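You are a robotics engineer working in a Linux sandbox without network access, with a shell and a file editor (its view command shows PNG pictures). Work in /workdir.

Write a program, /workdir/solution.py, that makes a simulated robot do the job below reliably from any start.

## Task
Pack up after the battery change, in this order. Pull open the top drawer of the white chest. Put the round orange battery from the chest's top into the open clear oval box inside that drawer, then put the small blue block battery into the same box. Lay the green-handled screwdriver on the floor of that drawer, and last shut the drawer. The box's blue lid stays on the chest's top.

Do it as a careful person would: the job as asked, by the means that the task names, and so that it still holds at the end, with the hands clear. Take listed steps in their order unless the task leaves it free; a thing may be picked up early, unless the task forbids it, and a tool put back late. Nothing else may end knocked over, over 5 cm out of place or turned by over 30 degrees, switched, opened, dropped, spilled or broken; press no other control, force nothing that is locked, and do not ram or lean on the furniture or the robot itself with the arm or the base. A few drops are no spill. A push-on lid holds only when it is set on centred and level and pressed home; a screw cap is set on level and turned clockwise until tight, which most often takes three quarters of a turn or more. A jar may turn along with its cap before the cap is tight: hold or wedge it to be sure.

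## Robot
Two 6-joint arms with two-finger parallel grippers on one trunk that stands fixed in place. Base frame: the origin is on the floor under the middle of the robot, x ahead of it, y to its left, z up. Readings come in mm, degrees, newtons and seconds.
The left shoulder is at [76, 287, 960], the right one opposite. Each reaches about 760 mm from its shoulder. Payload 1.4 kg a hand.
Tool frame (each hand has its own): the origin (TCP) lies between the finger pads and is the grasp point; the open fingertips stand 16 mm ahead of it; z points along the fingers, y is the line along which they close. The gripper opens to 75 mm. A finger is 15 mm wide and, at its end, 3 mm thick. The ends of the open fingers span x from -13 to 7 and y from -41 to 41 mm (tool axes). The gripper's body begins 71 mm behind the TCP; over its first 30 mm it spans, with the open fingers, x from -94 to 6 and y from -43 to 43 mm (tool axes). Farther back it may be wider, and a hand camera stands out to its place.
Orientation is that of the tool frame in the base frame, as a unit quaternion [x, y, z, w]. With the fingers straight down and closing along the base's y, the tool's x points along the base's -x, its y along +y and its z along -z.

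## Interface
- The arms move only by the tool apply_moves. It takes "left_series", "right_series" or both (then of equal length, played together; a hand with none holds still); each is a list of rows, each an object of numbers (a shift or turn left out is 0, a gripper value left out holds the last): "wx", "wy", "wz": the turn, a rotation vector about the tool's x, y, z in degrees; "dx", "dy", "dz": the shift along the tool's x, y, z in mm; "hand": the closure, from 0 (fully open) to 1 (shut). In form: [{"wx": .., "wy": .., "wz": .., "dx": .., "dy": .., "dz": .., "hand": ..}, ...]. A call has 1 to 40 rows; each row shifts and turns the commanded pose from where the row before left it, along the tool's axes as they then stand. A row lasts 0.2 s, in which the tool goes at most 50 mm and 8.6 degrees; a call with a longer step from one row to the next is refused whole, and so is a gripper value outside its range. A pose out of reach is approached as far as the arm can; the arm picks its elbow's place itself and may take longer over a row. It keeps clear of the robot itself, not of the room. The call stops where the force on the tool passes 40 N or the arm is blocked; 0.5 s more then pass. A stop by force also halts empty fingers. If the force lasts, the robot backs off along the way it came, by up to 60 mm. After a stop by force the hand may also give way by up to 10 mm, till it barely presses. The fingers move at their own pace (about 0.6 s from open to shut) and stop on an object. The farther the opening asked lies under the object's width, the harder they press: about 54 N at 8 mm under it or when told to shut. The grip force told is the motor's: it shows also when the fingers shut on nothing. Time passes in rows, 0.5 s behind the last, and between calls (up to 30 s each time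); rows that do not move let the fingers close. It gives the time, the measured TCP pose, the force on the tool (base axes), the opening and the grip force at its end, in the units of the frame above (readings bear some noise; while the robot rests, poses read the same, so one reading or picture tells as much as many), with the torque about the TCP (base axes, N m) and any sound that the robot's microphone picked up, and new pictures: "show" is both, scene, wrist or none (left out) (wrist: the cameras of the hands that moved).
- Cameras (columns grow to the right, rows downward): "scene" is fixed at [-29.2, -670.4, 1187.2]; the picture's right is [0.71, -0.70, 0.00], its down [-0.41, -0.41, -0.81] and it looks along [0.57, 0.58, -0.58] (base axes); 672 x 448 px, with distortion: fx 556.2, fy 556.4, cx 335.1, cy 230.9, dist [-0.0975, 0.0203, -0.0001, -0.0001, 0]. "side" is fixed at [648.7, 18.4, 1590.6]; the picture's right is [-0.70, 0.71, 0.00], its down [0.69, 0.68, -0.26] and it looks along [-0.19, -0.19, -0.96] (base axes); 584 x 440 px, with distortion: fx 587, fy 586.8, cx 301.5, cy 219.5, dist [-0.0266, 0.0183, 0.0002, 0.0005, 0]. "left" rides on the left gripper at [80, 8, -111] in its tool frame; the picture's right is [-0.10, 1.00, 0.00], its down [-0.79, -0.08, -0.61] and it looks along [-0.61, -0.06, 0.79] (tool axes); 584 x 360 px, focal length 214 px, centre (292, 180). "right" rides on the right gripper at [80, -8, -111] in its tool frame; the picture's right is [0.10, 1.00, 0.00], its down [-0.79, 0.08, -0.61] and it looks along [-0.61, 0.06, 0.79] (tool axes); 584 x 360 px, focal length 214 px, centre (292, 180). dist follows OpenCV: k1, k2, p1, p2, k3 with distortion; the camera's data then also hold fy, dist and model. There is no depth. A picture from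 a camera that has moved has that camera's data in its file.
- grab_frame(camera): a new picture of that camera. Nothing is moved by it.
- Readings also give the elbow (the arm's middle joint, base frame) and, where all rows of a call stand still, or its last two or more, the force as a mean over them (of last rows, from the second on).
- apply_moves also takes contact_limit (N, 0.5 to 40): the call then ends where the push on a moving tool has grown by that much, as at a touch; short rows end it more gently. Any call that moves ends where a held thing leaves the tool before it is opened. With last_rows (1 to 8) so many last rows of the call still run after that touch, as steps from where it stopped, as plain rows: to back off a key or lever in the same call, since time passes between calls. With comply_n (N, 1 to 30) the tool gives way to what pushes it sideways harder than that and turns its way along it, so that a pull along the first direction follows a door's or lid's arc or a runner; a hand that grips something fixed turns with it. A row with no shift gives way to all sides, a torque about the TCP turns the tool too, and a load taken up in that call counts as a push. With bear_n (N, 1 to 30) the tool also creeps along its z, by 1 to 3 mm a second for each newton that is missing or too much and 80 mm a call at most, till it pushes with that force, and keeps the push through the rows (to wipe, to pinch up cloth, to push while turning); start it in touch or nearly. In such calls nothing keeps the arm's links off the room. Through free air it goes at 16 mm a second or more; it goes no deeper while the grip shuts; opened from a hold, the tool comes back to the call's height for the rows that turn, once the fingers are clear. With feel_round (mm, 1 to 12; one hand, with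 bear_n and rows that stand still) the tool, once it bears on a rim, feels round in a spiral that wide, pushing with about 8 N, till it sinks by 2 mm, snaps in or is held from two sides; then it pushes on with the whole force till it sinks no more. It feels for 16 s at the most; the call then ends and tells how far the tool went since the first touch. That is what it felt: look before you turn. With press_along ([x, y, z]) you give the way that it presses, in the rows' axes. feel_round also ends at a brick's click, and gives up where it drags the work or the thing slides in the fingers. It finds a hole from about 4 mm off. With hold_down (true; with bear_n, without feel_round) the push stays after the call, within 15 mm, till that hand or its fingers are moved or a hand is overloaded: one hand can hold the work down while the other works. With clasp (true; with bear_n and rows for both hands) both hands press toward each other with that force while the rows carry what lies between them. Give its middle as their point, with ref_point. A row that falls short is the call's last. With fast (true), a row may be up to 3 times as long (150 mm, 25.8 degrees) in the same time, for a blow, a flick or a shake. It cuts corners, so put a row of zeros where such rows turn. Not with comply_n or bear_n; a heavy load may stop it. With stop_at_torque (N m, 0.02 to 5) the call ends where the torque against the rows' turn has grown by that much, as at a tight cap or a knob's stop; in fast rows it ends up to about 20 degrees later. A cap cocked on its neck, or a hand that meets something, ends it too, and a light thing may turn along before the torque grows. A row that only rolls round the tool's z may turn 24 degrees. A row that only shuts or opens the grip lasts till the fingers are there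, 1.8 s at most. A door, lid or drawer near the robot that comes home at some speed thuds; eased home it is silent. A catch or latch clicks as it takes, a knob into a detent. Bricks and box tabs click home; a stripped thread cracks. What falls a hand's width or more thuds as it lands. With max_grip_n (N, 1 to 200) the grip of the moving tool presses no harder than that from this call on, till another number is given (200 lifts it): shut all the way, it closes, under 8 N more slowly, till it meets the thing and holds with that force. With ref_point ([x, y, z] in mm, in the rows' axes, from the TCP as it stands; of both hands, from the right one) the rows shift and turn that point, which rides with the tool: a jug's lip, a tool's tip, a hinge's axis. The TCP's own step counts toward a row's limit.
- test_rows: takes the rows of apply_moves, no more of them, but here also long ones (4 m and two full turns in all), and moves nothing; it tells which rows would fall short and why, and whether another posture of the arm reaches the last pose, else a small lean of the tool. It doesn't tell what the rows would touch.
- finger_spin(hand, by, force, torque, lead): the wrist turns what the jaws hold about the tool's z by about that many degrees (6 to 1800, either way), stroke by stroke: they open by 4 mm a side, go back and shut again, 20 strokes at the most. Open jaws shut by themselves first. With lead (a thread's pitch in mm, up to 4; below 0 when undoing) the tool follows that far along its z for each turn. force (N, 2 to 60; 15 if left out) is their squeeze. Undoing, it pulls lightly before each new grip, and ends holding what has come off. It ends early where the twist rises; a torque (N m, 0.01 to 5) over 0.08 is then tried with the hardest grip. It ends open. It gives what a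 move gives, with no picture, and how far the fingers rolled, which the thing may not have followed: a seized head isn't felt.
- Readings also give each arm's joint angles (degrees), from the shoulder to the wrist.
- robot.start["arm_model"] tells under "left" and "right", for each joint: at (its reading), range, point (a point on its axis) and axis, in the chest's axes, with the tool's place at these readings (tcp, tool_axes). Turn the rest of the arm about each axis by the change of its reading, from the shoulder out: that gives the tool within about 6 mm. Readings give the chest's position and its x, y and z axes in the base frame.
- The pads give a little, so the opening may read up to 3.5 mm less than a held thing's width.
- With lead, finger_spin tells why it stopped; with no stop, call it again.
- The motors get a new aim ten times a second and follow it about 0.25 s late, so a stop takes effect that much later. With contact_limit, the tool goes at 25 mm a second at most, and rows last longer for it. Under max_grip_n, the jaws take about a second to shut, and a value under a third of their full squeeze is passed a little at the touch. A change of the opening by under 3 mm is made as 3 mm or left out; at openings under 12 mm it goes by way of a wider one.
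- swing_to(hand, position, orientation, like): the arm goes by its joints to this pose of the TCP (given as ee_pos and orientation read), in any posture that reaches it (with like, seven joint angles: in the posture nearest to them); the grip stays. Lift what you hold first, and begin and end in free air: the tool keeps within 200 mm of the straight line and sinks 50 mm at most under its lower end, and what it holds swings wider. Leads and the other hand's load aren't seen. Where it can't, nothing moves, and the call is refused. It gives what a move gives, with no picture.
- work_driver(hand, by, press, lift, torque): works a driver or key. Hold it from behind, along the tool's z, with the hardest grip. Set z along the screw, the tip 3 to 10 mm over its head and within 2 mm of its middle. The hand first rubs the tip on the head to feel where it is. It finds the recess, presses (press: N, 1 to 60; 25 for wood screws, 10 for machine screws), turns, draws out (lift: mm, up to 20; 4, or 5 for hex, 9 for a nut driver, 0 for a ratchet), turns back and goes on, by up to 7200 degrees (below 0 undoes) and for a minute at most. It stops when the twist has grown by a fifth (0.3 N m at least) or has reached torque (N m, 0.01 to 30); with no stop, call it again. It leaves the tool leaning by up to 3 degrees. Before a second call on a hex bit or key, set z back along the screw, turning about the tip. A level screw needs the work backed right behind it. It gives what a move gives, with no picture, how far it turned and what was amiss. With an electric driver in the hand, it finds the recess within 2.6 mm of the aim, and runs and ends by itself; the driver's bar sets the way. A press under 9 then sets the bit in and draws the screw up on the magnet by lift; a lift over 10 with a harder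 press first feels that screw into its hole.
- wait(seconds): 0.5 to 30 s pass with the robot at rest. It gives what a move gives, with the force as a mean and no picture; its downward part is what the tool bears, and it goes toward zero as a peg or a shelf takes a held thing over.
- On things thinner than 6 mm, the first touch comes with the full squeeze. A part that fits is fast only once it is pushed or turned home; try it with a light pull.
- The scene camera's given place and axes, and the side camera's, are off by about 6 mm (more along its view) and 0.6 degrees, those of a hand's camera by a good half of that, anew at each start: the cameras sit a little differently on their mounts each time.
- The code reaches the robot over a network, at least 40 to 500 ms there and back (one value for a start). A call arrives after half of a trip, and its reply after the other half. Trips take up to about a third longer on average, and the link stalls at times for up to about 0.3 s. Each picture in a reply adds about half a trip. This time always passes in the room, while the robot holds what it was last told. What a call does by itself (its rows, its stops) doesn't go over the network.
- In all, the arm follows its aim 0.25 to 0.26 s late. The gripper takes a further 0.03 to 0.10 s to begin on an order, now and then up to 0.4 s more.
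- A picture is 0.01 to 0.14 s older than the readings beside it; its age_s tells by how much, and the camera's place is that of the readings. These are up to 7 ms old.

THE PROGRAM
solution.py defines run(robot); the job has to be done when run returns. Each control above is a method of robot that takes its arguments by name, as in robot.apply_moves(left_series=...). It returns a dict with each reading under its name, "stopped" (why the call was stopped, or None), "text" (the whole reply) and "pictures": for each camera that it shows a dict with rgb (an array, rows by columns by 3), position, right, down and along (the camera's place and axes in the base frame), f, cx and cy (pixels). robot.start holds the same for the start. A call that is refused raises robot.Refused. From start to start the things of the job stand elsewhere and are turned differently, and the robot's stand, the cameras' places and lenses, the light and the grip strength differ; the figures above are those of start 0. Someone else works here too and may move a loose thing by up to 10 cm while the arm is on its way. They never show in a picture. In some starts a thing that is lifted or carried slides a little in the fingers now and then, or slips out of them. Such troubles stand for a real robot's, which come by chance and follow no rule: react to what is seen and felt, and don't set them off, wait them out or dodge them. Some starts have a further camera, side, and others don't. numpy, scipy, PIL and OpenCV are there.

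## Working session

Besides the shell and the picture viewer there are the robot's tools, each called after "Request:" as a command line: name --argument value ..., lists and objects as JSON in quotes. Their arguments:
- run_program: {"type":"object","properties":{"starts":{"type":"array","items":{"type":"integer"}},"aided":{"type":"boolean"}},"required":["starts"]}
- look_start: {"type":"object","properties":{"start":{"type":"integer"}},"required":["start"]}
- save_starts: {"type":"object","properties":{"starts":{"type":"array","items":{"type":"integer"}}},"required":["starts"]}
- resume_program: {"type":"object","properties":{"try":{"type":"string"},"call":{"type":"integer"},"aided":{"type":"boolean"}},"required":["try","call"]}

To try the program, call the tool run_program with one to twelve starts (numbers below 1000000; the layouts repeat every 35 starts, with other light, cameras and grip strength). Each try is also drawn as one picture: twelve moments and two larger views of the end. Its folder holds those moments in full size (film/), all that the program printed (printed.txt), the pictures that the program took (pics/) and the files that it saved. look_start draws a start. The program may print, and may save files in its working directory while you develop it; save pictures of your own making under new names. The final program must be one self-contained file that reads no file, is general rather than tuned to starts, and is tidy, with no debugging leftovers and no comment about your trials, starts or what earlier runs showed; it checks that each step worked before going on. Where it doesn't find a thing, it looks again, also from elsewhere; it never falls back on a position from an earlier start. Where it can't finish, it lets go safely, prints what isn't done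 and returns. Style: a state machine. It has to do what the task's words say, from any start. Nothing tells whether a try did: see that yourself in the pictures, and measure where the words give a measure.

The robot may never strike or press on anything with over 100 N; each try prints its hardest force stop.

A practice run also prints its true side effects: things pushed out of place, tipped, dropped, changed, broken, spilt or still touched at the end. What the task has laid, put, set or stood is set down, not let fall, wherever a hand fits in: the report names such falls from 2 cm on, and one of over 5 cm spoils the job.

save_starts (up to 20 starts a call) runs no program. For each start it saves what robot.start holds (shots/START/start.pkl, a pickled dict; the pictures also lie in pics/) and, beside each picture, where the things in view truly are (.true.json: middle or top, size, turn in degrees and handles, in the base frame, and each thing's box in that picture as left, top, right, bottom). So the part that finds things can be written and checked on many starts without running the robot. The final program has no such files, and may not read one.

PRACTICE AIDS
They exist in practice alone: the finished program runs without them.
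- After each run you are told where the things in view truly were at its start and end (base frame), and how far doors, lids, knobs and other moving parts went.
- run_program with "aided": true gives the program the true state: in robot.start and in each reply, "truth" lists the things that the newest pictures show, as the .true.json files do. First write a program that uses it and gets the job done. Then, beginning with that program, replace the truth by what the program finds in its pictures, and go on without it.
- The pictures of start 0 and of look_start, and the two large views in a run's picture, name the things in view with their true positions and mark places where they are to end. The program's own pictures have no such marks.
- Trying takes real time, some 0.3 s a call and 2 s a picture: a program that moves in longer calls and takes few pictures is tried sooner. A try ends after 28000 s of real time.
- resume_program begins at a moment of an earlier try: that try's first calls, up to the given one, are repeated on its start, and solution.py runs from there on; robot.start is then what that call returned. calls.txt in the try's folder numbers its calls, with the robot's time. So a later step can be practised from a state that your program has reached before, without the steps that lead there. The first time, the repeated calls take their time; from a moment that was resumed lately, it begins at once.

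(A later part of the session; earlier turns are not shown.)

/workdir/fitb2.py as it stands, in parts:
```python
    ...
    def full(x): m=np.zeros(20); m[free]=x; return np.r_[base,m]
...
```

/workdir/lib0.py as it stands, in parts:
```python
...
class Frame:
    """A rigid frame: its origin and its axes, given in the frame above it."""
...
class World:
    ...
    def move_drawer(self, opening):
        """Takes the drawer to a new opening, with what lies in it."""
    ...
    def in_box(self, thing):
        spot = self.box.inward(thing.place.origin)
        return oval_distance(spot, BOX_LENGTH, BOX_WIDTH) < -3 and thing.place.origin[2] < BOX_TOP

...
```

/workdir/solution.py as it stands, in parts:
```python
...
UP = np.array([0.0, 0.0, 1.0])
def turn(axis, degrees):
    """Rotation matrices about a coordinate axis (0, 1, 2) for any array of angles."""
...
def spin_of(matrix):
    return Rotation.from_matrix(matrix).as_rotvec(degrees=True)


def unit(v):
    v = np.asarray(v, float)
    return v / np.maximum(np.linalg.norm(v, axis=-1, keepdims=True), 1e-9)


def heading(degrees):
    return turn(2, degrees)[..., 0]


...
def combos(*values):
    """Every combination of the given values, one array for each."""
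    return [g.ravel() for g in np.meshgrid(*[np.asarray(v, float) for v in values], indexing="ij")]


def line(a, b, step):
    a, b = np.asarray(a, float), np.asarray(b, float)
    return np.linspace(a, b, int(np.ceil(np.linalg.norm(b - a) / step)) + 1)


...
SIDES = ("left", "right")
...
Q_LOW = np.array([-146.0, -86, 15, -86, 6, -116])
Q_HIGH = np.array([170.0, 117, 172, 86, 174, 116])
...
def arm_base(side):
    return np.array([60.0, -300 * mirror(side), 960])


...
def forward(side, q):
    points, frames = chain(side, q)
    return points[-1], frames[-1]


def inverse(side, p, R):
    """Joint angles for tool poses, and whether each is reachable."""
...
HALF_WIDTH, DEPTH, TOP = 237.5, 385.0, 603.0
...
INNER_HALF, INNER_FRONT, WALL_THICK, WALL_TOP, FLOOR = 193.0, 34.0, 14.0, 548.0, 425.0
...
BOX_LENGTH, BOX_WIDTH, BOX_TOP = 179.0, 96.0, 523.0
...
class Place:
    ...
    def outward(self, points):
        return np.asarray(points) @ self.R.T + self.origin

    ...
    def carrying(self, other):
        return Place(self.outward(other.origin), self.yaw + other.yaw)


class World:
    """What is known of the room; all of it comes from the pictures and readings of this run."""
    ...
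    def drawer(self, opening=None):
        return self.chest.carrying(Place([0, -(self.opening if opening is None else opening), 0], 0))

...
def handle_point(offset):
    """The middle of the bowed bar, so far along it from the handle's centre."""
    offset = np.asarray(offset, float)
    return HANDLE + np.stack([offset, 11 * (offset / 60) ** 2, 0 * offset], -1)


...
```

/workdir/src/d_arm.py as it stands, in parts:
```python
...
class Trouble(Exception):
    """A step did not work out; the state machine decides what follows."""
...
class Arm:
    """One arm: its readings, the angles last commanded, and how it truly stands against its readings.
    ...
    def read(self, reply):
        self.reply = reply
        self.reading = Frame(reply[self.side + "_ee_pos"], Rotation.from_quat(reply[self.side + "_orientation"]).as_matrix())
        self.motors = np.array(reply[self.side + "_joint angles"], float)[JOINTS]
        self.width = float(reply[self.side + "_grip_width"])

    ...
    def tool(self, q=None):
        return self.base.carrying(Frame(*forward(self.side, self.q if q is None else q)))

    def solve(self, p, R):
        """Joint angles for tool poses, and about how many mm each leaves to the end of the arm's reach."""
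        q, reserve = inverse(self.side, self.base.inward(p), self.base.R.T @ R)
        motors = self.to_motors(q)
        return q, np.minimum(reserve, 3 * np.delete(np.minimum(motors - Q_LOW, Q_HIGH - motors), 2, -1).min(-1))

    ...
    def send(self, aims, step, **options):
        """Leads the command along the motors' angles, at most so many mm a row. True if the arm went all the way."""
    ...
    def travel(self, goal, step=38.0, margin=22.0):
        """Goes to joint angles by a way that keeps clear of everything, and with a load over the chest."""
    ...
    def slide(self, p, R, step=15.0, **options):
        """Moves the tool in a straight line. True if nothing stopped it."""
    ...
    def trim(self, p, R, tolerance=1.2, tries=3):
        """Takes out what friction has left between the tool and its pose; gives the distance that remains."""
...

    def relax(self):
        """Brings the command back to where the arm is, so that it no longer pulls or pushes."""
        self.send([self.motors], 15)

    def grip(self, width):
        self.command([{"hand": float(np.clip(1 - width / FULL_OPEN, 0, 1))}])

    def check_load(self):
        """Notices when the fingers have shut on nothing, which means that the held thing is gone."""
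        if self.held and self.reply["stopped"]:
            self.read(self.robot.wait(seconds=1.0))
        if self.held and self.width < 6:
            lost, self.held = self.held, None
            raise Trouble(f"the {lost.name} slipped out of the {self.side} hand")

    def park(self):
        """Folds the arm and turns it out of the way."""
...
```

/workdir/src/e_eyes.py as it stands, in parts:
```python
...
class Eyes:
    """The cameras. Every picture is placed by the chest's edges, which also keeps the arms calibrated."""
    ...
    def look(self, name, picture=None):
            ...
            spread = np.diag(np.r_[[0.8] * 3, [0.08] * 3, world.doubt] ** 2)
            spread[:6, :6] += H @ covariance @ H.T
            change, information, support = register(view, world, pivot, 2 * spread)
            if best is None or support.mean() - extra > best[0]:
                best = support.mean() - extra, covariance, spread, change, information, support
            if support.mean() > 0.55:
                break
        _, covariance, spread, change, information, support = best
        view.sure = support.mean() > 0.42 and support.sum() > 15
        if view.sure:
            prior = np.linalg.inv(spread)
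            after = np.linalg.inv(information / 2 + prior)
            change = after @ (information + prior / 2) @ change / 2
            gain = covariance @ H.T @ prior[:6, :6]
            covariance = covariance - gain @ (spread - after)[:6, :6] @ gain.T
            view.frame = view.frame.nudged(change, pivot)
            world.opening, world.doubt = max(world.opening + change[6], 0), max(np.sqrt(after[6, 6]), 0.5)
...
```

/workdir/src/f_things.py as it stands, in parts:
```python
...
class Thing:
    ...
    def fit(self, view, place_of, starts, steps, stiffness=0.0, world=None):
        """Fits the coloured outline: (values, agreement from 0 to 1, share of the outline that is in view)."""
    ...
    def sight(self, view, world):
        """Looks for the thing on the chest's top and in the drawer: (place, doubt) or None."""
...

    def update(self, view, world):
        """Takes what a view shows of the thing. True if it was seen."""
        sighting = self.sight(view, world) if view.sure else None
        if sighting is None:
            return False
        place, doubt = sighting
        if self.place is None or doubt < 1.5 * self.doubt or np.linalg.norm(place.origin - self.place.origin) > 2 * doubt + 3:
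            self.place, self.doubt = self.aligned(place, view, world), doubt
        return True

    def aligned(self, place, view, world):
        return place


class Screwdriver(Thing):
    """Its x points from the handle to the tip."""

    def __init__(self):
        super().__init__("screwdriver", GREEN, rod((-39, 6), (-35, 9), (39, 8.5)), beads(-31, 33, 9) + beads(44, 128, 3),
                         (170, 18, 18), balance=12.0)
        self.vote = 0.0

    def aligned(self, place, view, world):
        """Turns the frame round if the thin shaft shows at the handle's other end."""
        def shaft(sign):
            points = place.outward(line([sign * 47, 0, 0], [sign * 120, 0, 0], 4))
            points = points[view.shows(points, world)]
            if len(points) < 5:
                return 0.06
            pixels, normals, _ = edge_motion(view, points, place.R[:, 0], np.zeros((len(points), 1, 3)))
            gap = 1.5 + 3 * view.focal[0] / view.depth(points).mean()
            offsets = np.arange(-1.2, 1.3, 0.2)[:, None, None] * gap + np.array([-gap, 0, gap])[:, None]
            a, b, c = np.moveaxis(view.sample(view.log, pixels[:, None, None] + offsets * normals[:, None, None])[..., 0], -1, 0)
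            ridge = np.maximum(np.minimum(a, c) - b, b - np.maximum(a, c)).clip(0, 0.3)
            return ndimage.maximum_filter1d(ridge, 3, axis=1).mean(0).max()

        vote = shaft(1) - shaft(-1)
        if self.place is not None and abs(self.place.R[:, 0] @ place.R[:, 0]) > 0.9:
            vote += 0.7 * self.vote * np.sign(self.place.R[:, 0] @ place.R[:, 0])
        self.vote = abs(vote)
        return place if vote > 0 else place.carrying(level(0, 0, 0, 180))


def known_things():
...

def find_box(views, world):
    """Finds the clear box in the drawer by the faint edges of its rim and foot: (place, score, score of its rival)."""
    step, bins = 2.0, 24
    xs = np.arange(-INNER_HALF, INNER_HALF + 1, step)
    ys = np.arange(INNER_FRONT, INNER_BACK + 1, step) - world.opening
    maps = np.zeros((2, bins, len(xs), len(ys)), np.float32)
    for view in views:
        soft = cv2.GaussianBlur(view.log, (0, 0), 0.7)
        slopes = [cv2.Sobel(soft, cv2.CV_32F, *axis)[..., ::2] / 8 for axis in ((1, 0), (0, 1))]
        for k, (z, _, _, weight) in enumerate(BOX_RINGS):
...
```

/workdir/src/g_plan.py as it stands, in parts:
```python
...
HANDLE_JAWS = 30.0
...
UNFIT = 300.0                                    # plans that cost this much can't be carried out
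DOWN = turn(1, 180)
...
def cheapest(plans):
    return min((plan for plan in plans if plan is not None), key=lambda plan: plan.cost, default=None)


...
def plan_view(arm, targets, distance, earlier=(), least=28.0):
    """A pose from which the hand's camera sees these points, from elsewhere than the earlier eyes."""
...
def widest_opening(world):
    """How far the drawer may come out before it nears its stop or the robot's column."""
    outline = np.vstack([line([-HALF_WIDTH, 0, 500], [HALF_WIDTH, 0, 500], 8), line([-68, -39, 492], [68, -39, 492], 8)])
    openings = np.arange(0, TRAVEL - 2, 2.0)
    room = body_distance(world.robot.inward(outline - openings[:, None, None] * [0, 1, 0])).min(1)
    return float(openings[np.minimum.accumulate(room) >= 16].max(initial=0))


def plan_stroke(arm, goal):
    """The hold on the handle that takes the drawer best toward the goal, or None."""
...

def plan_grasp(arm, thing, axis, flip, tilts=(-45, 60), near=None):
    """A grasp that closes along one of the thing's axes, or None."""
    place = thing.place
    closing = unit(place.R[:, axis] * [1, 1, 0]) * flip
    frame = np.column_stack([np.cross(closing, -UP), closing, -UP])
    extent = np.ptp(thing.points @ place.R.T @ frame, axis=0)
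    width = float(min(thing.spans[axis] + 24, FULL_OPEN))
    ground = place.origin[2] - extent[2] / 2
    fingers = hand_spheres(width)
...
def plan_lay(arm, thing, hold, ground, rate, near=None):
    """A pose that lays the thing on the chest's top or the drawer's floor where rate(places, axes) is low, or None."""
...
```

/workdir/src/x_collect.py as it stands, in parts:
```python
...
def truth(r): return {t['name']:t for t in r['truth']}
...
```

```bash
cd /workdir && export OMP_NUM_THREADS=1 OPENBLAS_NUM_THREADS=1 && sed -i 's/tilts=(-45, 60)/tilts=(-60, 45)/' src/g_plan.py && python - <<'E'
def sub(path, a, b):
    s=open(path).read(); assert s.count(a)==1, (path,a,s.count(a)); open(path,'w').write(s.replace(a,b))
f='/workdir/src/d_arm.py'
sub(f,'    def relax(self):','''    def urge(self, shift, step=10.0):
        """Shifts the command on, so that the soft arm pulls or pushes harder. True if nothing stopped it."""
        p, R = forward(self.side, self.aim)
        q, reserve = inverse(self.side, p + line((0, 0, 0), shift, 3)[1:] @ self.base.R, R)
        fine = np.minimum.accumulate((reserve > 0.5) & (q > Q_LOW - 0.8).all(1) & (q < Q_HIGH + 0.8).all(1))
        return fine.any() and self.send(q[fine], step) and fine.all()

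    def relax(self):''')
f='/workdir/src/f_things.py'
s=open(f).read()
i=s.index('    def update(self, view, world):'); j=s.index('class Screwdriver')
s=s[:i]+'''    def update(self, view, world):
        """Takes what a view shows of the thing. True if it was seen."""
        sighting = self.sight(view, world) if view.sure else None
        if sighting is None or sighting[1] > 9:
            return False
        place, doubt = sighting
        if self.place is None or doubt < 1.5 * self.doubt or np.linalg.norm(place.origin - self.place.origin) > 2 * doubt + 3:
            if self.place is not None and self.place.R[:2, 1] @ place.R[:2, 1] < 0:
                place = Frame(place.origin, turn(2, 180) @ place.R)
            self.place, self.doubt = self.aligned(place, view, world), doubt
        return True

    def aligned(self, place, view, world):
        return place

    def fit_hold(self, view, tool, hold):
        """How the thing sits between the fingers, and how well the picture bears that out."""
        def hold_of(values):
            return Frame(hold.origin + [values[0], 0, values[1]], turn(1, values[2]) @ hold.R)

        values, agreement, _ = self.fit(view, lambda v: tool.carrying(hold_of(v)), [np.zeros(3)], np.array([4.0, 4, 8]), 0.004)
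        return hold_of(values), agreement


'''+s[j:]
open(f,'w').write(s)
sub(f,'def find_box(views, world):\n    """Finds the clear box in the drawer by the faint edges of its rim and foot: (place, score, score of its rival)."""',
 'def find_box(views, world):\n    """Finds the clear box by the faint edges of its rim and foot: (place, score, score of the next best place)."""')
E
cat > src/h_job.py <<'E'


# ---------------------------------------------------------------- the job

TOUCH = 25.0                                     # newtons at which a careful approach ends
TOP_SPOTS = np.stack(combos((-HALF_WIDTH, 0, HALF_WIDTH), (0, DEPTH / 2, DEPTH), [TOP]), -1)


class Job:
    """The state machine. Each state does one step, checks it, and gives the next state."""

    def __init__(self, robot):
        self.robot, self.world = robot, World()
        self.world.things = known_things()
        self.arms = {side: Arm(robot, side, self.world) for side in SIDES}
        self.arms["left"].other, self.arms["right"].other = self.arms["right"], self.arms["left"]
        self.eyes = Eyes(robot, self.world, self.arms)
        self.todo = [self.world.things[key] for key in ("cell", "block", "driver")]
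        self.visits = Counter()
        self.surveyed = self.opened = self.shut = False
        self.box_views = []
        self.plan = None
        self.way_out = None                      # the arm and the pose that takes it back into free air

    def work(self):
        state = self.decide
        while state is not None:
            self.visits[state.__name__, len(self.todo)] += 1
            if self.visits[state.__name__, len(self.todo)] > (40 if state == self.decide else 9):
                state = self.give_up
            try:
                state = state()
            except (Trouble, self.robot.Refused) as trouble:
                print(f"{state.__name__}: {trouble}")
                state = None if state == self.give_up else self.recover
        for what in self.undone():
            print("Not done:", what)

    def undone(self):
        steps = ["the drawer is not opened"] * (not self.opened)
        return steps + [f"the {thing.name} is not put away" for thing in self.todo] + ["the drawer is not shut"] * (not self.shut)

    # ---- looking

    def look(self, name):
        """Takes a picture and what it shows of the loose things."""
        view = self.eyes.look(name)
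        held = [arm.held for arm in self.arms.values()]
        view.things = [thing for thing in self.world.things.values() if thing not in held and thing.update(view, self.world)]
        return view

    def tour(self, arm, targets, distance, count, least=28.0):
        """Views of these points from the arm's camera, each from another place."""
        eyes = []
        for _ in range(count):
            plan = plan_view(arm, targets, distance, eyes, least)
            if plan is None:
                return
            arm.other.park()
            arm.travel(arm.solve(plan.p, plan.R)[0], margin=least - 3)
            view = self.look(arm.side)
            eyes.append(view.frame.origin)
            yield view

    def by_nearness(self, point):
        return sorted(self.arms.values(), key=lambda arm: np.linalg.norm(arm.base.outward(arm_base(arm.side)) - point))

    def drawer_spots(self, z):
        return np.stack(combos((-130, 0, 130), np.linspace(INNER_FRONT + 50 - self.world.opening, 0, 3), [z]), -1)

    def locate(self, thing):
        """Looks for a thing where it was last seen, then all over the top and the drawer."""
        regions = [(TOP_SPOTS * [0.8, 0.7, 1], 330), (self.drawer_spots(FLOOR + 20), 330)]
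        if thing.place is not None:
            regions.insert(0, (thing.place.origin + 30 * heading([0, 90, 180, 270]), 230))
        if any(thing in self.look(name).things and thing.doubt < 5 for name in self.eyes.fixed):
            return
        for targets, distance in regions:
            for arm in self.by_nearness(targets.mean(0)):
                if any(thing in view.things for view in self.tour(arm, targets, distance, 2)):
                    return
        thing.place = None
        raise Trouble(f"the {thing.name} is nowhere to be seen")

    # ---- states

    def decide(self):
        if self.world.robot is None:
            return self.find_chest
        if not self.surveyed:
            return self.survey
        if any(arm.held for arm in self.arms.values()):
            return self.deliver
        if not self.todo:
            return self.finish if self.shut else self.shut_drawer
        if not self.opened:
            return self.open_drawer
        return self.find_the_box if self.world.box is None else self.choose_grasp

    def find_chest(self):
        attempt = self.visits["find_chest", len(self.todo)]
        views = {name: self.eyes.view(name, self.robot.start["pictures"][name] if attempt == 1 else None) for name in self.eyes.fixed}
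        if attempt > 2:
            arm, toward = self.arms[SIDES[attempt % 2]], 35 * (attempt // 2 - 2.5)
            arm.other.park()
            arm.travel(np.array([toward, 10, 95, 30, 90, 0]))
            views[arm.side] = self.eyes.view(arm.side)
        found = self.eyes.find_chest(views)
        for arm in self.arms.values():
            arm.park()
        if not found:
            raise Trouble("the chest is not in view")
        return self.decide

    def survey(self):
        """Shows each hand's camera the whole top, which tells how its arm truly stands."""
        for name in self.eyes.fixed:
            self.look(name)
        for arm in self.by_nearness(handle_point(0))[::-1]:
            sure = 0
            for view in self.tour(arm, TOP_SPOTS, 420, 4, 50):
                sure += view.sure
                if sure == 2:
                    break
        if min(arm.doubt() for arm in self.arms.values()) > 8:
            raise Trouble("the hands' cameras don't show the chest")
        self.surveyed = True
        return self.decide

    def open_drawer(self):
        goal = widest_opening(self.world)
        self.stroke(goal)
        self.opened = self.world.opening > goal - 8 * self.visits["open_drawer", len(self.todo)]
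        return self.decide

    def find_the_box(self):
        world = self.world
        views = [self.look(name) for name in self.eyes.fixed]
        for arm in self.by_nearness(self.drawer_spots(BOX_TOP).mean(0)):
            for view in self.tour(arm, self.drawer_spots(BOX_TOP - 30), 260, 3, 45):
                views.append(view)
            place, score, rival = find_box([view for view in views if view.sure], world)
            if score > 25 and score > 1.35 * rival:
                world.box, self.box_views = place, views
                return self.decide
        raise Trouble("the clear box doesn't show in the drawer")

    def choose_grasp(self):
        thing = self.todo[0]
        self.locate(thing)
        if self.is_away(thing):
            self.todo.pop(0)
            return self.decide
        self.plan = self.best_grasp(thing)
        if self.plan is None:
            raise Trouble(f"no hand can take the {thing.name} where it lies")
        return self.pick

    def pick(self):
        plan, thing = self.plan, self.todo[0]
        arm, expected = plan.arm, thing.place
        arm.other.park()
        arm.grip(plan.width)
        arm.travel(arm.solve(plan.p + plan.way, plan.R)[0])
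        for share in (1.0, 0.35):
            self.way_out = arm, plan.p + plan.way, plan.R
            arm.slide(plan.p + share * plan.way, plan.R, contact_limit=TOUCH)
            thing.doubt = max(thing.doubt, 4)
            if thing not in self.look(arm.side).things:
                raise Trouble(f"the {thing.name} is not where it was")
            if np.linalg.norm(thing.place.origin - expected.origin) > 18 or np.linalg.norm(spin_of(thing.place.R.T @ expected.R)) > 20:
                raise Trouble(f"the {thing.name} lies differently now")
            plan = plan_grasp(arm, thing, plan.axis, plan.flip, plan.tilts, near=plan)
            if plan is None:
                raise Trouble(f"the hand doesn't fit around the {thing.name}")
        arm.slide(plan.p + 0.2 * plan.way, plan.R, contact_limit=TOUCH)
        arm.trim(plan.p + 0.2 * plan.way, plan.R)
        arm.slide(plan.p, plan.R, 6, contact_limit=TOUCH)
        if arm.trim(plan.p, plan.R) > 7:
            raise Trouble(f"the hand doesn't get down to the {thing.name}")
        arm.grip(0)
        if not -5.5 < arm.width - thing.spans[plan.axis] < 6:
            arm.grip(plan.width)
            raise Trouble(f"the fingers missed the {thing.name}")
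        arm.held, arm.hold, thing.place = thing, plan.hold, None
        self.plan.relay = self.plan.relay
        self.leave()
        return self.deliver

    def deliver(self):
        arm = next(arm for arm in self.arms.values() if arm.held)
        thing = arm.held
        self.check_hold(arm)
        planner = self.plan.relay or self.planner(thing)
        plan = planner(arm, thing, arm.hold)
        if plan is None:
            planner = self.relay_to(arm)
            plan = planner(arm, thing, arm.hold)
        if plan is None:
            raise Trouble(f"there is no place for the {thing.name}")
        arm.travel(arm.solve(plan.p + plan.way, plan.R)[0], 28)
        view = self.check_hold(arm)
        plan = planner(arm, thing, arm.hold, near=plan)
        if plan is None:
            raise Trouble(f"the {thing.name} doesn't fit in this way")
        self.way_out = arm, plan.p + plan.way, plan.R
        for share in (1.0, 0.4):
            arm.slide(plan.p + share * plan.way, plan.R, contact_limit=TOUCH)
            arm.trim(plan.p + share * plan.way, plan.R)
        arm.slide(plan.p, plan.R, 8, contact_limit=TOUCH)
        if arm.trim(plan.p, plan.R) > 15:
            raise Trouble(f"the hand is held up with the {thing.name}")
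        arm.check_load()
        arm.held, thing.place, thing.doubt = None, arm.tool().carrying(arm.hold), np.inf
        arm.grip(plan.width)
        self.leave()
        if thing in self.look(arm.side).things and self.is_away(thing):
            self.todo.pop(0)
        return self.decide

    def shut_drawer(self):
        self.stroke(0.0)
        self.shut = self.world.opening < 3
        return self.decide

    def finish(self):
        for arm in self.arms.values():
            arm.park()
        print("Both batteries are in the box, the screwdriver is in the drawer, and the drawer is shut.")

    def recover(self):
        self.leave()
        return self.decide

    def give_up(self):
        self.leave()
        for arm in self.arms.values():
            arm.park()

    # ---- parts of steps

    def leave(self):
        """Takes the hand back into free air the way it came."""
        if self.way_out is not None:
            (arm, p, R), self.way_out = self.way_out, None
            arm.slide(p, R)

    def check_hold(self, arm):
        """Makes sure that the thing is still in the hand, and sees how it sits there."""
        view = self.look(arm.side)
        arm.read(self.robot.wait(seconds=0.5))
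        arm.check_load()
        view.frame, placed = arm.mount, view.frame
        hold, agreement = arm.held.fit_hold(view, Frame(), arm.hold)
        view.frame = placed
        if agreement > 0.7:
            arm.hold = hold
        return view

    def is_away(self, thing):
        world = self.world
        if thing is world.things["driver"]:
            return thing.place.origin[2] < FLOOR + 20 and not world.in_box(thing)
        return world.in_box(thing)

    def planner(self, thing):
        if thing is not self.world.things["driver"]:
            return plan_into_box
        return lambda arm, thing, hold, near=None: plan_lay(arm, thing, hold, FLOOR, lambda places, axes: 0.0, near)

    def relay_to(self, taker):
        def rate(places, axes):
            cost = np.full(len(places), UNFIT)
            for flip in (1, -1):
                closing = flip * unit(np.cross(UP, axes[..., 0]) + 1e-6)
                frame = np.stack([np.cross(closing, -UP), closing, -UP + 0 * closing], -1)
                for tilt in (-48, -40, -30, -15, 0):
                    reserve = taker.solve(places + 5 * UP, frame @ turn(1, tilt))[1]
                    cost = np.minimum(cost, 0.15 * abs(tilt) + np.maximum(20 - reserve, 0))
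            return cost + 0.5 * np.maximum(50 - places[:, 1], 0)

        return lambda arm, thing, hold, near=None: plan_lay(arm, thing, hold, TOP, rate, near)

    def best_grasp(self, thing):
        """The grasp that brings the thing to its place best, straight away or by way of the chest's top."""
        planner = self.planner(thing)
        arms = [arm for arm in self.arms.values() if arm.doubt() < 10]
        axes = [k for k in range(3) if abs(thing.place.R[2, k]) < 0.5 and thing.spans[k] < 56]
        bins = ((-60, -38), (-38, -22), (-22, -8), (-8, 8), (8, 45))
        grasps = [plan_grasp(arm, thing, axis, flip, tilts) for arm in arms for axis in axes for flip in (1, -1) for tilts in bins]
        grasps = sorted((grasp for grasp in grasps if grasp is not None), key=lambda grasp: grasp.cost)
        holds = [Frame((0, 0, 10), turn(1, 35) @ DOWN @ turn(2, yaw)) for yaw in (0, 180)]
        ideal = cheapest(planner(arm, thing, hold) for arm in arms for hold in holds)
        best = None
        for grasp in grasps:
            if best is not None and grasp.cost > best.total:
                break
            put = planner(grasp.arm, thing, grasp.hold)
            grasp.relay, grasp.total = None, grasp.cost + put.cost if put else np.inf
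            if ideal is not None and grasp.total > grasp.cost + ideal.cost + 50:
                put = self.relay_to(ideal.arm)(grasp.arm, thing, grasp.hold)
                if put is not None and grasp.total > grasp.cost + ideal.cost + put.cost + 40:
                    grasp.relay, grasp.total = self.relay_to(ideal.arm), grasp.cost + ideal.cost + put.cost + 40
            if grasp.total < (best.total if best else np.inf):
                best = grasp
        return best

    def stroke(self, goal):
        """Takes the handle, moves the drawer as far toward the goal as one hold allows, and lets go."""
        world = self.world
        plan = cheapest(plan_stroke(arm, goal) for arm in self.arms.values() if arm.doubt() < 10)
        if plan is None:
            raise Trouble("no hand can reach the drawer's handle")
        arm, R = plan.arm, plan.R

        def short_of_handle(back):
            return handle_point(plan.offset, world.opening) - back * R[:, 2]

        arm.other.park()
        arm.grip(HANDLE_JAWS)
        arm.travel(arm.solve(short_of_handle(40), R)[0])
        self.look(arm.side)
        self.way_out = arm, short_of_handle(36), R
        arm.slide(short_of_handle(28), R, contact_limit=TOUCH)
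        arm.trim(short_of_handle(28), R)
        self.look(arm.side)
        arm.slide(short_of_handle(0), R, 8, contact_limit=TOUCH)
        if arm.trim(short_of_handle(0), R, 2) > 8:
            raise Trouble("the hand doesn't get to the handle")
        arm.grip(0)
        try:
            if not 6 < arm.width < 15:
                raise Trouble("the fingers missed the handle")
            start, first = arm.tool(), world.opening
            moving = arm.slide(start.origin + [0, first - plan.end, 0], start.R, 14)
            for _ in range(6):
                world.move_drawer(max(first + start.origin[1] - arm.tool().origin[1], 0))
                left = world.opening - plan.end + (6 if plan.end == 0 else 0)
                if not moving or abs(left) < 3 or (plan.end == 0 and world.opening < 1):
                    break
                moving = arm.urge([0, np.clip(left, -15, 15), 0])
        finally:
            arm.relax()
            arm.grip(HANDLE_JAWS)
            self.way_out = arm, arm.tool().origin - 32 * R[:, 2], R
        self.leave()
        self.look(arm.side)
        for name in self.eyes.fixed:
            self.look(name)


def run(robot):
    Job(robot).work()
E
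git init -q . 2>/dev/null; cat > .gitignore <<'E'
runs
shots
pics
v
*.pkl
start0
__pycache__
E
mv src/x_collect.py old/; cat > src/x_dev.py <<'E'


# ================================================================ development only
import pickle, time, traceback
np.set_printoptions(precision=1, suppress=True, linewidth=200)
LOG = []
class Recorder:
    def __init__(s, robot):
        s.robot, s.start, s.Refused, s.calls, s.truth = robot, robot.start, robot.Refused, [], {}
        s.keep('start', {}, robot.start)
    def keep(s, name, kw, r):
        for t in r.get('truth', []): s.truth[t['name']] = t
        r = dict(r); r['pictures'] = {k: dict(p, rgb=cv2.imencode('.png', p['rgb'])[1]) for k, p in (r.get('pictures') or {}).items()}
        s.calls.append((name, kw, r))
    def __getattr__(s, name):
        def call(**kw):
            r = getattr(s.robot, name)(**kw); s.keep(name, kw, r)
            if r.get('stopped') or 'out of reach' in r.get('text', ''): print('   !!', len(s.calls) - 1, name, r.get('stopped'), r['text'][:260].replace('\n', ' '))
            return r
        return call
def traced(cls, name, after=None, before=None):
    f = getattr(cls, name) if isinstance(cls, type) else cls[name]
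    def g(*a, **k):
        if before: before(*a, **k)
        r = f(*a, **k)
        if after: after(r, *a, **k)
        return r
    g.__name__ = name
    if isinstance(cls, type): setattr(cls, name, g)
    else: cls[name] = g
def pl(p): return p and f"{p.arm.side} cost {p.cost:.0f} {getattr(p,'values','')} p {getattr(p,'p','')} fall {getattr(p,'fall',0):.0f}"
REC = None; T0 = time.time()
def ncall(): return len(REC.calls) - 1
for n in ('find_chest', 'survey', 'open_drawer', 'find_the_box', 'choose_grasp', 'pick', 'deliver', 'shut_drawer', 'finish', 'recover', 'give_up'):
    traced(Job, n, before=lambda j, n=n: print(f'[{ncall()}] {n} {j.todo[0].name if j.todo else ""} cpu {time.process_time():.0f}'))
def after_look(v, j, name):
    a = j.arms.get(name); W = j.world
    print(f'   look {ncall()} {name} {"sure" if v.sure else "UNSURE"} {getattr(v,"support",0):.2f} open {W.opening:.1f}', f'doubt {a.doubt():.1f}' if a else '', *[f'{t.name[:6]} {t.place.origin} {t.place.yaw:.0f} ±{t.doubt:.1f};' for t in v.things if t.name != 'blue lid'])
    LOG.append(dict(call=ncall(), cam=name, frame=(v.frame.origin, v.frame.R), hidden=np.packbits(v.hidden), white=j.eyes.white[name], opening=W.opening, sure=v.sure,
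        robot=(W.robot.origin, W.robot.R), box=W.box and (W.box.origin, W.box.R), things={k: (t.place.origin, t.place.R) for k, t in W.things.items() if t.place is not None},
        held=a and a.held and (a.held.name, a.hold.origin, a.hold.R), mount=a and (a.mount.origin, a.mount.R), width=a and a.width))
traced(Job, 'look', after_look)
traced(Job, 'best_grasp', lambda p, j, t: print('   grasp', pl(p), p and ('axis', p.axis, 'total', round(p.total), 'relay' if p.relay else '')))
traced(Arm, 'trim', lambda r, a, p, R, *x, **k: print(f'   trim {ncall()} {a.tool().origin - p} at {p}'))
traced(Arm, 'grip', lambda r, a, w: print(f'   grip {ncall()} {w:.0f} -> {a.width:.1f} tool {a.tool().origin}'))
traced(Arm, 'urge', lambda r, a, *x: print(f'   urge {ncall()} {x[0]} {r} tool {a.tool().origin} F {np.array(a.reply[a.side + "_wrist_force"])}'))
traced(Thing, 'fit_hold', lambda r, t, v, tool, h: print(f'   hold {h.origin} -> {r[0].origin} turn {spin_of(r[0].R @ h.R.T)[1]:.1f} agree {r[1]:.2f}'))
traced(globals(), 'find_box', lambda r, *a, **k: print(f'   box {r[0].origin} {r[0].yaw:.1f} score {r[1]:.0f} rival {r[2]:.0f}'))
traced(globals(), 'plan_stroke', lambda r, a, g: print('   stroke', a.side, r and (round(r.cost), r.offset, r.R[:, 2].round(2).tolist(), r.end)))
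for n in ('plan_into_box', 'plan_lay', 'plan_grasp'):
    traced(globals(), n, lambda r, *a, n=n, **k: (k.get('near') or (n == 'plan_lay' and a[-1] is not None and len(a) > 5)) and print('   ', n, pl(r)))
def run(robot):
    global REC
    REC = Recorder(robot); job = None
    try:
        job = Job(REC); job.work()
    except Exception:
        traceback.print_exc(file=__import__('sys').stdout)
    finally:
        if job: print('lag', *[np.round(a.lag, 2).tolist() for a in job.arms.values()], 'cpu', time.process_time())
        pickle.dump(dict(calls=REC.calls, log=LOG), open('rec.pkl', 'wb'))
E
cat > build.sh <<'E'
#!/bin/bash
cd /workdir; if [ "$1" = final ]; then cat src/[a-w]_*.py > solution.py; else cat src/[a-x]_*.py $2 > solution.py; fi; python -m py_compile solution.py && wc -l solution.py
E
chmod +x build.sh; sed -i 's/        view.sure = support.mean() > 0.42 and support.sum() > 15/        view.support = support.mean()\n&/' src/e_eyes.py; sed -i '/self.plan.relay = self.plan.relay/d' src/h_job.py; ./build.sh; git add -A >/dev/null; git commit -qm "job skeleton"; (python t17.py 0 > o0.txt 2>&1 & python t17.py 1 > o1.txt 2>&1; wait; cat o0.txt o1.txt | grep -v box.None | cut -c1-70)
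```

```text
1938 solution.py
== 17 296.0 [ -0.7 263.9 289. ]
cell left grasp (16, array([-49.2,  -3.8, -17.9,  -0.2])) | box (38, '
cell right grasp (8, array([19.7, -5.5,  5.7,  1.6])) | box (58, 'fall
block left grasp (1, array([ 0.4,  1.3, -3.5,  0. ])) | box (44, 'fall
block right grasp (0, array([ 0. , -0. ,  1.6,  0. ])) | box (45, 'fal
== 32 296.0 [  7.  149.2 -28. ]
cell left grasp None | box (91, 'fall', 46, array([ 38. , 163.6,  12.2
cell right grasp (0, array([ 0.2,  0.1,  0.5, -0.3])) | box (25, 'fall
block left grasp (58, array([-60. ,  11. ,  31.9,  14.8])) | box (45, 
block right grasp (0, array([-0.4, -0. ,  0.1,  0. ])) | box (28, 'fal
== 10 296.0 [  9.  191.8  -9. ]
cell left grasp None | box (44, 'fall', 35, array([  33.1, -149. ,   -
cell right grasp (0, array([-0. ,  0. , -0.1,  0.3])) | box (18, 'fall
block left grasp (9, array([-42.8,   0.3,  10.2,  -0.3])) | box (46, '
block right grasp (0, array([-0.4, -0. ,  0.1,  0. ])) | box (40, 'fal
== 2 296.0 [  9.2 110.2 173. ]
cell left grasp (19, array([-60. ,  -1.8, -12.8,  14.6])) | box (12, '
cell right grasp None | box (123, 'fall', 56, array([ 32.2, 152.7, -35
block left grasp (31, array([-54.2,   6.9,  29.8,   1.8])) | box (18, 
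block right grasp (3, array([-19.3,   0.4,  -0.1,   0.1])) | box (129,
== 4 296.0 [  1.  278.4 -53. ]
cell right grasp (1, array([1. , 0.3, 1.8, 0.2])) | box (91, 'fall', 4
block right grasp (0, array([ 0.3,  0. ,  1.2, -0. ])) | box (54, 'fal
== 6 296.0 [-96.2 268.2 286. ]
cell left grasp None | box (135, 'fall', 64, array([ 46.6, 137. ,  31.
cell right grasp None | box (180, 'fall', 95, array([49.9, 69.9, 47.9,
block left grasp None | box (141, 'fall', 67, array([50.2, 86.8, 21.2,
block right grasp (2, array([-13.7,  -0.3,  -1.8,  -0.1])) | box (196,
== 21 296.0 [ -65.  208. -239.]
cell left grasp None | box (120, 'fall', 57, array([ 49.4, 171.7, -19.
cell right grasp (3, array([-17.2,  -0. ,  -0.8,  -0.1])) | box (21, '
block left grasp (14, array([-45.2,   7. ,  12.4,   0.2])) | box (114,
block right grasp (0, array([-0.4, -0. ,  0.1,  0. ])) | box (27, 'fal
== 1 296.0 [-117.4  153.2  262. ]
cell left grasp None | box (26, 'fall', 24, array([ 16.2,  75.2, -13.6
cell right grasp (10, array([-42. ,   0.1,  -5.5,   7.1])) | box (146,
block left grasp (39, array([-59.2,  -8.4, -32. ,   2. ])) | box (14, 
block right grasp (0, array([ 0.2,  0. , -0.4, -0.1])) | box (155, 'fa
== 11 272.0 [-43.8 282.8  38. ]
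cell left grasp (29, array([-51.2,   3.2,  24.1,  14.9])) | box (117, 
cell right grasp (5, array([-35.1,  -0. ,  -1.5,   0.1])) | box (146, 
block left grasp (12, array([ 16.6,   7.6, -16.3,  -0. ])) | box (138,
block right grasp (0, array([-0.4, -0. ,  0.1,  0. ])) | box (162, 'fa
== 3 296.0 [-67.9 218.9 -36. ]
cell left grasp None | box (86, 'fall', 43, array([37.3, 68.3,  1.1,  
cell right grasp (18, array([-50.3,  -3.9,  -8.9,  15.1])) | box (138,
block left grasp None | box (64, 'fall', 39, array([ 43.4,  64.1, -15.
block right grasp (2, array([-13.7,  -0.3,  -1.8,  -0.1])) | box (152,
== 5 296.0 [-15.6 158.4  29. ]
cell left grasp (21, array([-46.5,  -4.3, -23.7,   1.3])) | box (11, '
cell right grasp (4, array([-23.9,   0. ,   3.5,  -0.2])) | box (64, '
block left grasp (14, array([16.1, -8.2, 16. ,  2.8])) | box (24, 'fal
block right grasp (1, array([-3.5, -0. ,  2.7, -0.1])) | box (110, 'fa
== 8 296.0 [ -5.7 241.3 -36. ]
cell left grasp None | box (47, 'fall', 39, array([27.2, 95. , 36.6, 1
cell right grasp (80, array([-52.5,   7. ,  32. ,  15.5])) | box (124,
block left grasp (31, array([-54.2,   6.9,  29.8,   1.8])) | box (45, 
block right grasp (3, array([-19.3,   0.4,  -0.1,   0.1])) | box (135,bash: git: command not found
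bash: git: command not found
```

Request:
run_program --starts '[10]' --aided true

```text
start 10: the program ran to its end; ended at 417 s after 204 calls; force stops 0; side effects: none; picture: runs/011_start10/film.png
truly, at the start (base frame, mm): top drawer middle [492.0, -296.0, 464.0], slid to 0.0 (shut 0.0, open 300.0); zinc-carbon battery middle [498.0, -294.0, 610.0], turned -12.0 degrees; block battery middle [396.0, -200.0, 612.0], turned -90.0 degrees; cross-head screwdriver middle [361.0, -418.0, 612.0], turned -68.0 degrees; blue box lid middle [590.0, -410.0, 608.0], turned 180.0 degrees
truly, at the end (base frame, mm): top drawer middle [492.0, -295.0, 464.0], slid to 0.9 (shut 0.0, open 300.0)
truly, parts that move: top drawer slides from 0 (shut) to 300 (open) mm: 0 at the start, 0 to 293.3 on the way, 0.9 at the end; drawer lock turns from 0 (shut) to 90 (open) degrees: -0 at the start, -0 to -0 on the way, -0 at the end; middle drawer slides from 0 (shut) to 300 (open) mm: 0 at the start, 0 to 0 on the way, 0 at the end; bottom drawer slides from 0 (shut) to 300 (open) mm: 0 at the start, 0 to 0 on the way, 0 at the end; locking bar slides from 0 (shut) to 4 (open) mm: -0 at the start, -0 to -0 on the way, -0 at the end
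121 ±1.5;
   grasp left cost 6 [-38.2  -0.    1.3 -12.    0.9] p [159.6  59.7 618.9] fall 0 ('axis', 1, 'total', 23, '')
[146] pick screwdriver cpu 149
   grip 148 42 -> 41.9 tool [ 286.8 -566.2 1041.8]
   look 151 left sure 0.81 open 291.0 doubt 2.1 screwd [160.5  55.7 611.8] 121 ±2.1;
    plan_grasp left cost 6 [-38.2  -0.    1.3 -12.    0.9] p [158.   59.6 618.9] fall 0
   look 153 left sure 0.82 open 291.0 doubt 1.8 screwd [160.1  56.1 611.8] 121 ±2.4;
    plan_grasp left cost 6 [-38.2  -0.    1.2 -12.    0.9] p [157.6  60.  618.9] fall 0
   trim 155 [-0.3  0.6  0.9] at [159.1  57.3 628.4]
   trim 159 [-1.6  2.9  2.4] at [157.6  60.  618.9]
   grip 160 0 -> 17.2 tool [156.9  63.4 621.3]
[161] deliver screwdriver cpu 151
   look 162 left sure 0.81 open 291.0 doubt 1.8
   hold [8.  0.  2.8] -> [16.6  0.  -0.2] turn 8.3 agree 0.94
   look 165 left sure 0.78 open 291.2 doubt 2.0
   hold [16.6  0.  -0.2] -> [16.9  0.   1.2] turn 3.1 agree 0.97
    plan_lay left cost 20 [   9.3 -207.  -180.    -0.4    0. ] p [  -0.8 -206.9  447.7] fall 0
   trim 170 [ 0.7 -1.  -0. ] at [  -0.7 -206.9  570.7]
   trim 174 [-2.2  1.1  0.9] at [  -0.7 -206.9  496.9]
   trim 178 [-5.3  3.   4.1] at [  -0.8 -206.9  447.7]
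   grip 179 30 -> 30.0 tool [   5.  -210.6  442.3]
   look 181 left sure 0.75 open 291.2 doubt 1.9
[181] choose_grasp screwdriver cpu 152
   look 182 scene sure 0.83 open 291.2 
   look 183 side sure 0.86 open 291.1  orange [  4.9 -72.3 431.9] 175 ±2.4; blue b [  38.8 -117.7  433.7] 179 ±2.4;
   look 185 left sure 0.89 open 291.0 doubt 1.7 screwd [   6.1 -206.   433.8] 180 ±1.8;
[185] shut_drawer  cpu 152
   stroke left (45, np.float64(0.0), [-0.64, 0.44, -0.63], np.float64(0.0))
   stroke right None
   grip 186 30 -> 30.0 tool [  11.9 -198.6  591.2]
   look 189 left sure 0.90 open 291.1 doubt 2.3
   trim 192 [ 0.5  0.  -0.3] at [  19.  -336.4  509.6]
   look 193 left sure 0.86 open 291.1 doubt 2.1
   trim 195 [-1.1 -1.1 -0.7] at [   1.  -324.1  492. ]
   grip 196 0 -> 9.9 tool [   0.2 -324.4  491.2]
   grip 199 30 -> 29.7 tool [  0.4 -30.8 491.2]
   look 201 left sure 0.86 open 0.0 doubt 2.2
   look 202 scene sure 0.86 open 0.0 
   look 203 side sure 0.63 open 0.0 
[203] finish  cpu 155
Both batteries are in the box, the screwdriver is in the drawer, and the drawer is shut.
lag [[-0.4, -0.58, -0.34, -0.61, -0.37, -0.56], [0.26, 0.44, 0.48, 0.48, 0.38, 0.16]] [[-0.24, -0.46, -0.26, -0.33, -0.25, -0.19], [0.27, 0.63, 0.37, 0.18, 0.37, 0.37]] cpu 154.6095024
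```

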